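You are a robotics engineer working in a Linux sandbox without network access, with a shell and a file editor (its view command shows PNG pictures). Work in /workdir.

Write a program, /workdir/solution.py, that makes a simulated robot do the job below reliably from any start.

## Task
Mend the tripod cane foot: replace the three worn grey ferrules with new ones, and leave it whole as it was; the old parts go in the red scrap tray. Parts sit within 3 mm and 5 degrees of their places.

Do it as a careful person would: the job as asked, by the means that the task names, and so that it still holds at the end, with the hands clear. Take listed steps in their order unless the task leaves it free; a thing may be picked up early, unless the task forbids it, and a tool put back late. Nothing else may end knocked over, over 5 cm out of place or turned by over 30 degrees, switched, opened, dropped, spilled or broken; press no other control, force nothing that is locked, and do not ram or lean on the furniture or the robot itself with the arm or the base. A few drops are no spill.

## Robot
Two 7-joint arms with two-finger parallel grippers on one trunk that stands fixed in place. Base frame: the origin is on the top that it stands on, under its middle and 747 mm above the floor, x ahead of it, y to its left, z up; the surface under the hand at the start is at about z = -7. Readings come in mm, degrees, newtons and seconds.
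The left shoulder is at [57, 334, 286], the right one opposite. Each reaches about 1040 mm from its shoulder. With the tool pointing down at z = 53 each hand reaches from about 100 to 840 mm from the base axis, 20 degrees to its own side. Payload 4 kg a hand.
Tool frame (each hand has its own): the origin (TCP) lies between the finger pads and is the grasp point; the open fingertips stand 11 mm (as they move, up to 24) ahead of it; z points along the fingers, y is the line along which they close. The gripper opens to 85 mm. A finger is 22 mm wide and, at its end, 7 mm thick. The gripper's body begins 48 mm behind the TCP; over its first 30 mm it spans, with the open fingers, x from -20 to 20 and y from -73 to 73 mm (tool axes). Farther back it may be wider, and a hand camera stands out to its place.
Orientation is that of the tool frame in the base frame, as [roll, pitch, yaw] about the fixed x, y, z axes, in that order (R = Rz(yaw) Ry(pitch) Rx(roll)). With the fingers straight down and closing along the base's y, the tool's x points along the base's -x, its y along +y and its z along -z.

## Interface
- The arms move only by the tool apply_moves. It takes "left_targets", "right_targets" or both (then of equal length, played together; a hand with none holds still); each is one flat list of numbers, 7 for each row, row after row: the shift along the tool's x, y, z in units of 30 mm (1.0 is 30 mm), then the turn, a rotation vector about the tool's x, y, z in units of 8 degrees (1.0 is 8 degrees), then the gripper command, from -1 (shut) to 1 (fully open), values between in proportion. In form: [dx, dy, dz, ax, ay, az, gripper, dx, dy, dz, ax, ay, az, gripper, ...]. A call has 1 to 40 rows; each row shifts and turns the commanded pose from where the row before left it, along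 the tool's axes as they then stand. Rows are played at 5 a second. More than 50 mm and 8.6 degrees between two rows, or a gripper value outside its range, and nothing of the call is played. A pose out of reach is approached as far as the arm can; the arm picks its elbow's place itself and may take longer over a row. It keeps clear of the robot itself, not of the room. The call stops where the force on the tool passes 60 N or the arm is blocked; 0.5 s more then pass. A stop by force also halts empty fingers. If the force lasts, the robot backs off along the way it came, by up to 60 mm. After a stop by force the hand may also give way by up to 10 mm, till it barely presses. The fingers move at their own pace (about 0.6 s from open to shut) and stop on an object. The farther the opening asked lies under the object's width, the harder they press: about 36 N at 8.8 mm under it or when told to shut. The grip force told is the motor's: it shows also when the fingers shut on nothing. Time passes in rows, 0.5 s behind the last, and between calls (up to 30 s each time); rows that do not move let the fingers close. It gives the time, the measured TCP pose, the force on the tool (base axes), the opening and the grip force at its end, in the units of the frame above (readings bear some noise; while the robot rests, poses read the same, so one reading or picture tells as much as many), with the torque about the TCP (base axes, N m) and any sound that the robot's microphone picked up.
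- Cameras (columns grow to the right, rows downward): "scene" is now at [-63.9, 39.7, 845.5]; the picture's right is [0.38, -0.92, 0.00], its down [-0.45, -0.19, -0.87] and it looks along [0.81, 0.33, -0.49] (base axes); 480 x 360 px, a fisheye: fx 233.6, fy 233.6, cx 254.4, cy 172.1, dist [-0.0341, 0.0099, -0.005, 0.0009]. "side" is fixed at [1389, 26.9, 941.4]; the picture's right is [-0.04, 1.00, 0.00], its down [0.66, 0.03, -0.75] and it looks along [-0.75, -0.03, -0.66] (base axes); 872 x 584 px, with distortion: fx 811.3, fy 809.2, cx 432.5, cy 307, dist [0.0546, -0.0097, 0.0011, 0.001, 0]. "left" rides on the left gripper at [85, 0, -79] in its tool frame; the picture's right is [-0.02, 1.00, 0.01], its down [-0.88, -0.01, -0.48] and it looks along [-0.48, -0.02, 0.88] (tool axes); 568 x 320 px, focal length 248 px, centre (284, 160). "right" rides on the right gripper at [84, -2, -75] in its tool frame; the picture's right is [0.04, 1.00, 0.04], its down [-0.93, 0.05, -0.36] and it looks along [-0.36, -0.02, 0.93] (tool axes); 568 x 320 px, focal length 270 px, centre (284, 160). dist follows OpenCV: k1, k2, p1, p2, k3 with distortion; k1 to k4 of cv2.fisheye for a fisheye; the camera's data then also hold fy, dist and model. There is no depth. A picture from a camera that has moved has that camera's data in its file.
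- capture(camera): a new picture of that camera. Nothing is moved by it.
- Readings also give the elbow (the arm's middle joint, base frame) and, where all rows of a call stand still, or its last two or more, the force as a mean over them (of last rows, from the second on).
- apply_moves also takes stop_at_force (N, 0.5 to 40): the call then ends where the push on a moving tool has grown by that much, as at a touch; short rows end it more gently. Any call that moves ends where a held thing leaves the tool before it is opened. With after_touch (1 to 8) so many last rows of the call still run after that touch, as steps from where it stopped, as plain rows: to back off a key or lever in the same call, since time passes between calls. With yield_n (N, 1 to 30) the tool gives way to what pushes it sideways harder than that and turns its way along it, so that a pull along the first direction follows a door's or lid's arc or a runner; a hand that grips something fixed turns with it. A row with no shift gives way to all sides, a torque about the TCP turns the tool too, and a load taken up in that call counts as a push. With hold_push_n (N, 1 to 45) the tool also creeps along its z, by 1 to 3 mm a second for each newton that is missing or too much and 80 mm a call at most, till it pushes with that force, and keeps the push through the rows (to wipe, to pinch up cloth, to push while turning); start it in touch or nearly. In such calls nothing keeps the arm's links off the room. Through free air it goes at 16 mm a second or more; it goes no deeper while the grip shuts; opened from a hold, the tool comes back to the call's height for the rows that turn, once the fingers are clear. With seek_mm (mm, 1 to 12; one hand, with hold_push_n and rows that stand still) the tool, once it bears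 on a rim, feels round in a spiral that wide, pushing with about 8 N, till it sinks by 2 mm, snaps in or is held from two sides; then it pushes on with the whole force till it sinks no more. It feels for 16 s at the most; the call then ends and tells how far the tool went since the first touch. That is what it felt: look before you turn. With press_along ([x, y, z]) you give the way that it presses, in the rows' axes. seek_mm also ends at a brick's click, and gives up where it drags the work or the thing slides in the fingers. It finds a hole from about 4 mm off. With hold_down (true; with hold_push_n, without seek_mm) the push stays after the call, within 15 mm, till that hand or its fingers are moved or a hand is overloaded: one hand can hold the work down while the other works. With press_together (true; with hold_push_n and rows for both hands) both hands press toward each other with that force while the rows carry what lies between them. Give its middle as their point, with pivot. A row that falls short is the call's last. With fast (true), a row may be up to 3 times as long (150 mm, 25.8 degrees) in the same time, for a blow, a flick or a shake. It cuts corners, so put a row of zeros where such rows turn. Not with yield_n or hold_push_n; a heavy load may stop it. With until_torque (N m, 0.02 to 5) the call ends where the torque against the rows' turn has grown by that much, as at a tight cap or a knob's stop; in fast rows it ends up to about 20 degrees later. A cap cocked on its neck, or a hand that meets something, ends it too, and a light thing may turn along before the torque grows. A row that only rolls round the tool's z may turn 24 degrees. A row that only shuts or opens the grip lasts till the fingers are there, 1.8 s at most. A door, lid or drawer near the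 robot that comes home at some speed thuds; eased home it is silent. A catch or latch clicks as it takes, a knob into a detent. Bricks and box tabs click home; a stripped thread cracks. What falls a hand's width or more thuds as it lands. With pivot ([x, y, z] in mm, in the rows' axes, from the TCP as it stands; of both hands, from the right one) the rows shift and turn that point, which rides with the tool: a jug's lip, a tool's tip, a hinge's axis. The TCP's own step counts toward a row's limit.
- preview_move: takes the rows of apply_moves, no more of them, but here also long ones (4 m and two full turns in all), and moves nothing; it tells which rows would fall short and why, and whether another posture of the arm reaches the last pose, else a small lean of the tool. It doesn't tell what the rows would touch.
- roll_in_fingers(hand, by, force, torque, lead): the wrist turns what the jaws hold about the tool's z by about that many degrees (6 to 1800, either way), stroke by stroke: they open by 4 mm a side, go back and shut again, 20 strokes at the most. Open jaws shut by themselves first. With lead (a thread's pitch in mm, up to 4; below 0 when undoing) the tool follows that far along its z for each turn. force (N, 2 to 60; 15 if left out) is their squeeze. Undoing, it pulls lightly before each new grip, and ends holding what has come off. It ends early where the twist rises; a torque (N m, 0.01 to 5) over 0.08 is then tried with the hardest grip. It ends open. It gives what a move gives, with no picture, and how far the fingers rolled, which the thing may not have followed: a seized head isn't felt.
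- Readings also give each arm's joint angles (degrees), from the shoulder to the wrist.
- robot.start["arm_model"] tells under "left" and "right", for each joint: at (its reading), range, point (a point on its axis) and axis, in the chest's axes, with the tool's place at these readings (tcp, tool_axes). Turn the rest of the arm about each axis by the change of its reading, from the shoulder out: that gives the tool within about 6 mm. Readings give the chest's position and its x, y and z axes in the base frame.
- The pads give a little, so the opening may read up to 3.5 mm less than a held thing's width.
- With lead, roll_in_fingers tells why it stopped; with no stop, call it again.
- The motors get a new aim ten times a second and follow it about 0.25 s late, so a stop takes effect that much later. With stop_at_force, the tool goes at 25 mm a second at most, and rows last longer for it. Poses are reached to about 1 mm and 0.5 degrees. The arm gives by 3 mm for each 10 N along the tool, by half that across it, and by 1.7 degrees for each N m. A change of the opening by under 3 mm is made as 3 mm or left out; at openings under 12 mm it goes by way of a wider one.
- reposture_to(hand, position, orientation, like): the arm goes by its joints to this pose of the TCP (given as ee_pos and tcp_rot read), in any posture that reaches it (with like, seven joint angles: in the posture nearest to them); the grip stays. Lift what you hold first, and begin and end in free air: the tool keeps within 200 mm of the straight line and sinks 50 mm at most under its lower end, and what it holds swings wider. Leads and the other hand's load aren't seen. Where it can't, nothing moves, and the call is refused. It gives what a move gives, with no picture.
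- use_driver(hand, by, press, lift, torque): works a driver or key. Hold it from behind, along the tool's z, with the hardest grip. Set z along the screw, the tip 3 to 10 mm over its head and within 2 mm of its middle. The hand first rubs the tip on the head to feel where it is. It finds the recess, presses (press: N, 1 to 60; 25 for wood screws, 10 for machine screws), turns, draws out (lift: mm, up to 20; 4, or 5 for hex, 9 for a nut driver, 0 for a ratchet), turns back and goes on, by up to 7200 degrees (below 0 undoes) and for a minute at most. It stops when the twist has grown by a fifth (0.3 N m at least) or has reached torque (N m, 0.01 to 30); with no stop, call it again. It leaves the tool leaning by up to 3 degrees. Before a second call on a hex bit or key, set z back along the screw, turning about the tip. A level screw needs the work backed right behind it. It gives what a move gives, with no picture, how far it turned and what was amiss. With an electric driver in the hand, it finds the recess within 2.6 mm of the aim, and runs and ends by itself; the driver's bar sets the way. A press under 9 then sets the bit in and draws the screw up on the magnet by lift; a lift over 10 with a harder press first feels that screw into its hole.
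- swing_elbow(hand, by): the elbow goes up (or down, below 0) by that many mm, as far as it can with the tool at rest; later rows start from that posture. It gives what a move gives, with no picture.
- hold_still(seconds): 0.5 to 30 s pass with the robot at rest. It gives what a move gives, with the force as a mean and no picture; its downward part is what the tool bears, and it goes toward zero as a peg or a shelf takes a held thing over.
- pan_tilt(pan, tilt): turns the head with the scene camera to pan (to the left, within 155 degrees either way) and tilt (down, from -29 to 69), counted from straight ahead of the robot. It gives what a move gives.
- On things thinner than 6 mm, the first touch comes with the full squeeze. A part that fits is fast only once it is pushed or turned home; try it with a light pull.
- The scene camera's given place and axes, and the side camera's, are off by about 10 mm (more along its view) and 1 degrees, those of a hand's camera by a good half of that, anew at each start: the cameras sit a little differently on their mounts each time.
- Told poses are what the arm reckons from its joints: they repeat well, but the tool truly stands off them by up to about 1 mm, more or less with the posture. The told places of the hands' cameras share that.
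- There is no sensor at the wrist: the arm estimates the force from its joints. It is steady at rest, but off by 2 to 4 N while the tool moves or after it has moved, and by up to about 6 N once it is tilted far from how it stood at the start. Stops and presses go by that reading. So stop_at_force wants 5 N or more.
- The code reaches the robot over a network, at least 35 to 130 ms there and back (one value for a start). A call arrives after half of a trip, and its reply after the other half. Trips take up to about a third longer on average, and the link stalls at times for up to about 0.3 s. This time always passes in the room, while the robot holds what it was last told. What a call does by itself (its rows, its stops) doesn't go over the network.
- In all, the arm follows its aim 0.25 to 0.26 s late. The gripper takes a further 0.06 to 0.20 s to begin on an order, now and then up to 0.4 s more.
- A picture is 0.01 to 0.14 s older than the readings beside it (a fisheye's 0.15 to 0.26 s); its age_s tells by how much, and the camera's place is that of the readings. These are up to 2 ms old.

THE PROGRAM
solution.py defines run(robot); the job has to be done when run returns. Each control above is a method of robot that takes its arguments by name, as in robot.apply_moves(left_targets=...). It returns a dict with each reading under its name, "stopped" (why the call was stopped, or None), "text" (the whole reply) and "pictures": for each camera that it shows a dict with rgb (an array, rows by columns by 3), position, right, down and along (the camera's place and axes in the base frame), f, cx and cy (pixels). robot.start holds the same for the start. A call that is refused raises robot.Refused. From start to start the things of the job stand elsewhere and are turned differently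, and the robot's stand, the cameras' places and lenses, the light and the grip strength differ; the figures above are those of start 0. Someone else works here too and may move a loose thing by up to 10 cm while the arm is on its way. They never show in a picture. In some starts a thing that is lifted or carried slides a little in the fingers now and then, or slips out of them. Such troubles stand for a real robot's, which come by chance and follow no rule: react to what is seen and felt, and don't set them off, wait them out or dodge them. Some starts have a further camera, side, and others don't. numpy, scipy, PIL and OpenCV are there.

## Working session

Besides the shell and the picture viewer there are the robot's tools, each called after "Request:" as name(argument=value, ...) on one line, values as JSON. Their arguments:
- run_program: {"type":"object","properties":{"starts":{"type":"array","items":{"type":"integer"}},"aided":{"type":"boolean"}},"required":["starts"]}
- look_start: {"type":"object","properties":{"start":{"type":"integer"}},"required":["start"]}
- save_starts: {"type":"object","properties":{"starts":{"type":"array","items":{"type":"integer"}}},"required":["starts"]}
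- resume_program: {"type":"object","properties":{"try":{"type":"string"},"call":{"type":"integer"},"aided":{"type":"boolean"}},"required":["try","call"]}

Start 0 reads:
clock: 0.0
left_ee_pos: [410.0, 207.8, 363.2]
left_tcp_rot: [-179.9, -0.1, -180.0]
left_contact_force: [0.0, 0.0, 0.0]
left_ft_torque: [0.0, 0.0, 0.0]
left_grip_width: 85.2
left_gripper_force: 0.0
left_joint angles: [-35.2, 26.2, -83.4, 86.0, 25.9, 90.7, 132.9]
left_elbow: [201.1, 442.9, 666.3]
right_ee_pos: [433.1, -153.5, 350.8]
right_tcp_rot: [180.0, 0.0, -180.0]
right_contact_force: [0.0, 0.0, 0.0]
right_ft_torque: [0.0, 0.0, 0.0]
right_grip_width: 85.2
right_gripper_force: 0.1
right_joint angles: [1.1, 16.6, -33.1, 81.6, 9.0, 84.4, 146.0]
right_elbow: [176.9, -334.1, 690.0]
chest position: [0.4, -0.0, 285.9]
chest axes: [[1.0, 0.0001, 0.0], [-0.0001, 1.0, 0.0], [0.0, 0.0, 1.0]]
head pan, tilt: [22.5, 29.1]
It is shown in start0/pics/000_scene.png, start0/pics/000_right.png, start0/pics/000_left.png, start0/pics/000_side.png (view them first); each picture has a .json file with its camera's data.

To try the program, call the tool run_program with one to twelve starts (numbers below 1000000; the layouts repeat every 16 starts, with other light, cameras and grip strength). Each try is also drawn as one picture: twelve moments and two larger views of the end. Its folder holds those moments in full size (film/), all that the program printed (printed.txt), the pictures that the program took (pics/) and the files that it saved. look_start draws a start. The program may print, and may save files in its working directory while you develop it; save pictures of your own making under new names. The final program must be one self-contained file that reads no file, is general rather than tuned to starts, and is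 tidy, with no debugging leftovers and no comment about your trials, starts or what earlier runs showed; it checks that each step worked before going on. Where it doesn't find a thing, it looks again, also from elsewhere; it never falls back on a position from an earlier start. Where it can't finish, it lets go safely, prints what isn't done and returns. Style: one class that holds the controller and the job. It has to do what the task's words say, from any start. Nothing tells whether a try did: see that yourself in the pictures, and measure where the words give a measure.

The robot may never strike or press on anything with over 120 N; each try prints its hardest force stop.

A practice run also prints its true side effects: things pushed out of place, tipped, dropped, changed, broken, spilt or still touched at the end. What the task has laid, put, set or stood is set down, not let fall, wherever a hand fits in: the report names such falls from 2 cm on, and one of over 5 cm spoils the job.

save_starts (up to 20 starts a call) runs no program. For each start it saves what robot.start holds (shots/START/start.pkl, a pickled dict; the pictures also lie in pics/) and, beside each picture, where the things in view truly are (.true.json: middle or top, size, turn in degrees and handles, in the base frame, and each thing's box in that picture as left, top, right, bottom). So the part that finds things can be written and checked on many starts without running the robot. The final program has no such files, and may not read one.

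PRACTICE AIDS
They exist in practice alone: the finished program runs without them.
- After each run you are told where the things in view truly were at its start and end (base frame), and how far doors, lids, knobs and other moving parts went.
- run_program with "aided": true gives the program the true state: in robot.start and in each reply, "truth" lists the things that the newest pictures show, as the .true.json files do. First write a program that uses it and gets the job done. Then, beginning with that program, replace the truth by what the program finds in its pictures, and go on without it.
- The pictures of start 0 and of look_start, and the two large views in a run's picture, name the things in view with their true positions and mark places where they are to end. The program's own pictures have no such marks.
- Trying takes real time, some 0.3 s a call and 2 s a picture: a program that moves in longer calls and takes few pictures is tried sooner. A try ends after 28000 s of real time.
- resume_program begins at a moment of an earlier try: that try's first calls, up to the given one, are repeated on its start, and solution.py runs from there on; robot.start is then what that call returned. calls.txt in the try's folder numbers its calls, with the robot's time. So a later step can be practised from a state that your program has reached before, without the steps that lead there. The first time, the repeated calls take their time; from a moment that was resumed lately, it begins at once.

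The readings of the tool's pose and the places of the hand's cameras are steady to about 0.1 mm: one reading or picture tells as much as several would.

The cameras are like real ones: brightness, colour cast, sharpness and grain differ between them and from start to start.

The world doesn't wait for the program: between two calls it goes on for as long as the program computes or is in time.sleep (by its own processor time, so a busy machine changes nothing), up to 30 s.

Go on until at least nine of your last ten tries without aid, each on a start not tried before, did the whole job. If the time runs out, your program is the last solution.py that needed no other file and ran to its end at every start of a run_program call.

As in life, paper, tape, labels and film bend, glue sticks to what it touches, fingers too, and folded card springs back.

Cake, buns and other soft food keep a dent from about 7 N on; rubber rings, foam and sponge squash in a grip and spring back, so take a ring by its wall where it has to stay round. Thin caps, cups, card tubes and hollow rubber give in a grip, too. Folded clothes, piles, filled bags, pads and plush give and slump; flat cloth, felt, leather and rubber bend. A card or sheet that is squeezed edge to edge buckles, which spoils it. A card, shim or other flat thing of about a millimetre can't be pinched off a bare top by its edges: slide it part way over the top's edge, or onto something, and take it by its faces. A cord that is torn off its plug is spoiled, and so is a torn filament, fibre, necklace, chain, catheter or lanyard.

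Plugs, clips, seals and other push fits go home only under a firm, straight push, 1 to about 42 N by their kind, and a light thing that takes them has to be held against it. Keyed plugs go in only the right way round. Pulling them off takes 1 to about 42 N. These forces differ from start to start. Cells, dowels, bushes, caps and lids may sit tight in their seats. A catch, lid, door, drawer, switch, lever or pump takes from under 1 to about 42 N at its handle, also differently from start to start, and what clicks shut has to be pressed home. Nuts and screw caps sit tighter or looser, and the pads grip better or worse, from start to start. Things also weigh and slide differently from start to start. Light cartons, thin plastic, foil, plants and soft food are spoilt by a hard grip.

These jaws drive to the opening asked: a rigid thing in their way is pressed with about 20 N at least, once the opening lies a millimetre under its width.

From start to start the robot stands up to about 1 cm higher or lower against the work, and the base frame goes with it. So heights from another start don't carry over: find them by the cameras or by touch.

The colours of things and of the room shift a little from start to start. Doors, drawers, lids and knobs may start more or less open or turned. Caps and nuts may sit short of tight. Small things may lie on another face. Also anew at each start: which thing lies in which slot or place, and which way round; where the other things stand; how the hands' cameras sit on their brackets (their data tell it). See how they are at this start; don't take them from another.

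```bash
cd /workdir; ls -laR . | head -50; for f in start0/pics/*.json; do echo $f; cat $f; echo; done; nproc; python3 -c "import cv2, scipy, numpy; print(cv2.__version__, scipy.__version__, numpy.__version__)"
```

```text
.:
total 16
drwxr-xr-x  4 agent agent 4096 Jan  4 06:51 .
drwxr-xr-x 22 root  root  4096 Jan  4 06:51 ..
drwxr-xr-x  2 agent agent 4096 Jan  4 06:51 pics
drwxr-xr-x  3 agent agent 4096 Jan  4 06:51 start0

./pics:
total 8
drwxr-xr-x 2 agent agent 4096 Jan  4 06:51 .
drwxr-xr-x 4 agent agent 4096 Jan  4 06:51 ..

./start0:
total 12
drwxr-xr-x 3 agent agent 4096 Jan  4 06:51 .
drwxr-xr-x 4 agent agent 4096 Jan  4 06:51 ..
drwxr-xr-x 2 agent agent 4096 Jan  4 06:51 pics

./start0/pics:
total 1320
drwxr-xr-x 2 agent agent   4096 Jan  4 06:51 .
drwxr-xr-x 3 agent agent   4096 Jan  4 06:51 ..
-rw-r--r-- 1 agent agent    197 Jan  1  1970 000_left.json
-rw-r--r-- 1 agent agent 253358 Jan  1  1970 000_left.png
-rw-r--r-- 1 agent agent    195 Jan  1  1970 000_right.json
-rw-r--r-- 1 agent agent 232242 Jan  1  1970 000_right.png
-rw-r--r-- 1 agent agent    269 Jan  1  1970 000_scene.json
-rw-r--r-- 1 agent agent 269309 Jan  1  1970 000_scene.png
-rw-r--r-- 1 agent agent    268 Jan  1  1970 000_side.json
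-rw-r--r-- 1 agent agent 565635 Jan  1  1970 000_side.png
start0/pics/000_left.json
{"position": [323.9, 207.7, 442.3], "right": [0.0192, 0.9998, -0.0102], "down": [0.8797, -0.0121, 0.4753], "along": [0.4751, -0.0182, -0.8798], "f": 248.5, "cx": 284.0, "cy": 160.0, "age_s": 0.128}
start0/pics/000_right.json
{"position": [348.9, -155.6, 425.1], "right": [-0.042, 0.9984, -0.0378], "down": [0.9332, 0.0527, 0.3554], "along": [0.3569, -0.0203, -0.934], "f": 269.8, "cx": 284.0, "cy": 160.0, "age_s": 0.12}
start0/pics/000_scene.json
{"position": [-63.9, 39.7, 845.5], "right": [0.3827, -0.9239, 0.0], "down": [-0.4499, -0.1864, -0.8734], "along": [0.8069, 0.3343, -0.487], "f": 233.6, "cx": 254.4, "cy": 172.1, "fy": 233.6, "dist": [-0.0341, 0.0099, -0.005, 0.0009], "model": "fisheye", "age_s": 0.261}
start0/pics/000_side.json
{"position": [1389.0, 26.9, 941.4], "right": [-0.04, 0.9992, 0.0], "down": [0.6611, 0.0265, -0.7498], "along": [-0.7492, -0.03, -0.6616], "f": 811.3, "cx": 432.5, "cy": 307.0, "fy": 809.2, "dist": [0.0546, -0.0097, 0.0011, 0.001, 0], "model": "radial", "age_s": 0.138}
2
4.12.0 1.16.1 2.3.5
```

View /workdir/start0/pics/000_scene.png

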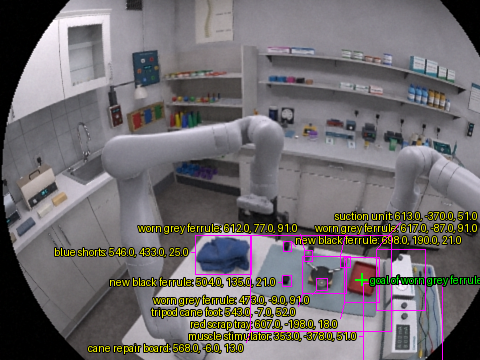

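View /workdir/start0/pics/000_right.png

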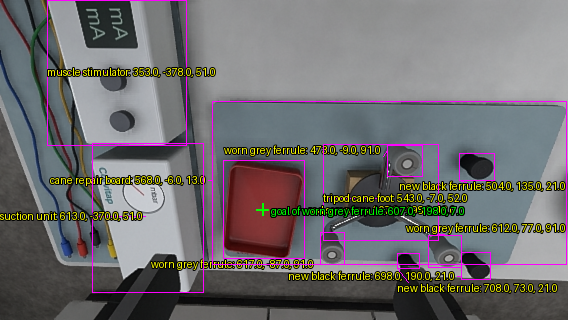

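View /workdir/start0/pics/000_left.png

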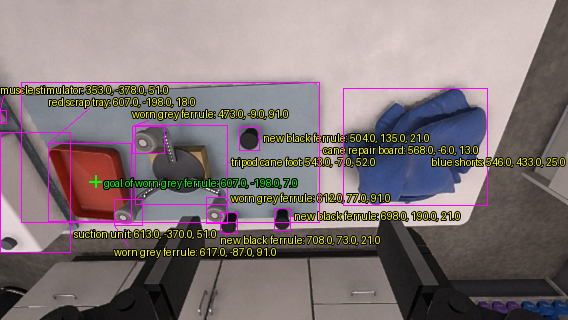

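View /workdir/start0/pics/000_side.png

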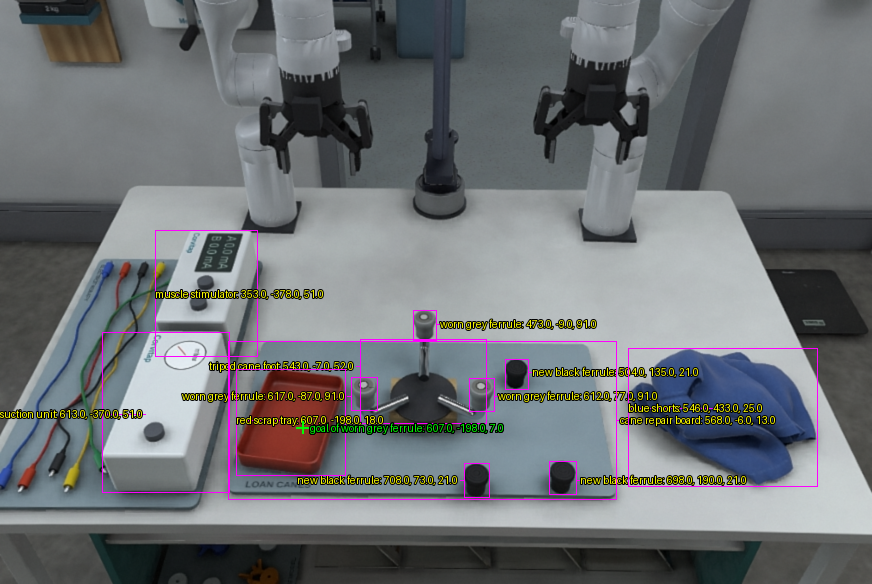

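Request:
save_starts(starts=[0,1,2,3,4,5,6,7,8,9,10,11,12,13,14,15])

```text
shots/0: start.pkl, pics/000_scene.true.json, pics/000_right.true.json, pics/000_left.true.json, pics/000_side.true.json
shots/1: start.pkl, pics/000_scene.true.json, pics/000_right.true.json, pics/000_left.true.json, pics/000_side.true.json
shots/2: start.pkl, pics/000_scene.true.json, pics/000_right.true.json, pics/000_left.true.json, pics/000_side.true.json
shots/3: start.pkl, pics/000_scene.true.json, pics/000_right.true.json, pics/000_left.true.json, pics/000_side.true.json
shots/4: start.pkl, pics/000_scene.true.json, pics/000_right.true.json, pics/000_left.true.json, pics/000_side.true.json
shots/5: start.pkl, pics/000_scene.true.json, pics/000_right.true.json, pics/000_left.true.json, pics/000_side.true.json
shots/6: start.pkl, pics/000_scene.true.json, pics/000_right.true.json, pics/000_left.true.json, pics/000_side.true.json
shots/7: start.pkl, pics/000_scene.true.json, pics/000_right.true.json, pics/000_left.true.json, pics/000_side.true.json
shots/8: start.pkl, pics/000_scene.true.json, pics/000_right.true.json, pics/000_left.true.json, pics/000_side.true.json
shots/9: start.pkl, pics/000_scene.true.json, pics/000_right.true.json, pics/000_left.true.json, pics/000_side.true.json
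shots/10: start.pkl, pics/000_scene.true.json, pics/000_right.true.json, pics/000_left.true.json, pics/000_side.true.json
shots/11: start.pkl, pics/000_scene.true.json, pics/000_right.true.json, pics/000_left.true.json, pics/000_side.true.json
shots/12: start.pkl, pics/000_scene.true.json, pics/000_right.true.json, pics/000_left.true.json, pics/000_side.true.json
shots/13: start.pkl, pics/000_scene.true.json, pics/000_right.true.json, pics/000_left.true.json, pics/000_side.true.json
shots/14: start.pkl, pics/000_scene.true.json, pics/000_right.true.json, pics/000_left.true.json, pics/000_side.true.json
shots/15: start.pkl, pics/000_scene.true.json, pics/000_right.true.json, pics/000_left.true.json, pics/000_side.true.json
```

```bash
cd /workdir; ls -R shots | head -40; cat shots/0/pics/*side*.true.json
```

```text
shots:
0
1
10
11
12
13
14
15
2
3
4
5
6
7
8
9

shots/0:
pics
start.pkl

shots/0/pics:
000_left.json
000_left.png
000_left.true.json
000_right.json
000_right.png
000_right.true.json
000_scene.json
000_scene.png
000_scene.true.json
000_side.json
000_side.png
000_side.true.json

shots/1:
pics
start.pkl

{"time_s": 0.0, "things": [{"name": "new black ferrule", "centre": [698.0, 190.0, 21.0], "size": [34.0, 34.0, 37.0], "yaw": -128.0, "tilt": 0, "foot_top_z": [3.0, 40.0], "box": [549, 461, 576, 494]}, {"name": "new black ferrule", "centre": [708.0, 73.0, 21.0], "size": [34.0, 34.0, 37.0], "yaw": 115.0, "tilt": 0, "foot_top_z": [3.0, 40.0], "box": [464, 463, 489, 497]}, {"name": "new black ferrule", "centre": [504.0, 135.0, 21.0], "size": [34.0, 34.0, 37.0], "yaw": 67.0, "tilt": 0, "foot_top_z": [3.0, 40.0], "box": [505, 359, 528, 389]}, {"name": "worn grey ferrule", "centre": [617.0, -87.0, 91.0], "size": [34.0, 34.0, 37.0], "yaw": 92.0, "tilt": 0, "foot_top_z": [73.0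, 110.0], "box": [351, 377, 377, 410]}, {"name": "worn grey ferrule", "centre": [612.0, 77.0, 91.0], "size": [34.0, 34.0, 37.0], "yaw": 92.0, "tilt": 0, "foot_top_z": [73.0, 110.0], "box": [469, 378, 494, 411]}, {"name": "worn grey ferrule", "centre": [473.0, -9.0, 91.0], "size": [34.0, 34.0, 37.0], "yaw": 92.0, "tilt": 0, "foot_top_z": [73.0, 110.0], "box": [413, 310, 436, 340]}, {"name": "scrap", "top": [607.0, -198.0, 7.0], "size": [114.0, 164.0], "yaw": -97.0}, {"name": "tripod cane foot", "centre": [543.0, -7.0, 52.0], "size": [187.0, 163.0, 94.0], "yaw": 92.0, "tilt": 0, "foot_top_z": [5.0, 99.0], "box": [360, 339, 486, 423]}, {"name": "red scrap tray", "centre": [607.0, -198.0, 18.0], "size": [120.0, 170.0, 30.0], "yaw": -97.0, "tilt": 0, "foot_top_z": [3.0, 33.0], "box": [236, 369, 345, 475]}, {"name": "muscle stimulator", "centre": [353.0, -378.0, 51.0], "size": [240.0, 110.0, 97.0], "yaw": 2.0, "tilt": 0, "foot_top_z": [3.0, 100.0], "box": [155, 230, 257, 356]}, {"name": "cane repair board", "centre": [568.0, -6.0, 13.0], "size": [540.0, 300.0, 40.0], "yaw": 92.0, "tilt": 0, "foot_top_z": [-7.0, 33.0], "box": [228, 341, 616, 499]}, {"name": "suction unit", "centre": [613.0, -370.0, 51.0], "size": [240.0, 110.0, 97.0], "yaw": 2.0, "tilt": 0, "foot_top_z": [3.0, 100.0], "box": [102, 332, 229, 492]}, {"name": "blue shorts", "centre": [546.0, 433.0, 25.0], "corners": [[514.0, 310.0, -6.0], [677.0, 466.0, -3.0], [592.0, 572.0, -2.0], [423.0, 492.0, 2.0]], "top_z": 113.0, "own_corners": [[597.0, 426.0, -6.0], [587.0, 545.0, -6.0], [478.0, 555.0, -2.0], [457.0, 405.0, -4.0]], "lies_open": 0.19, "neck": [525.0, 511.0, -6.0], "box": [628, 348, 817, 486]}]}
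```

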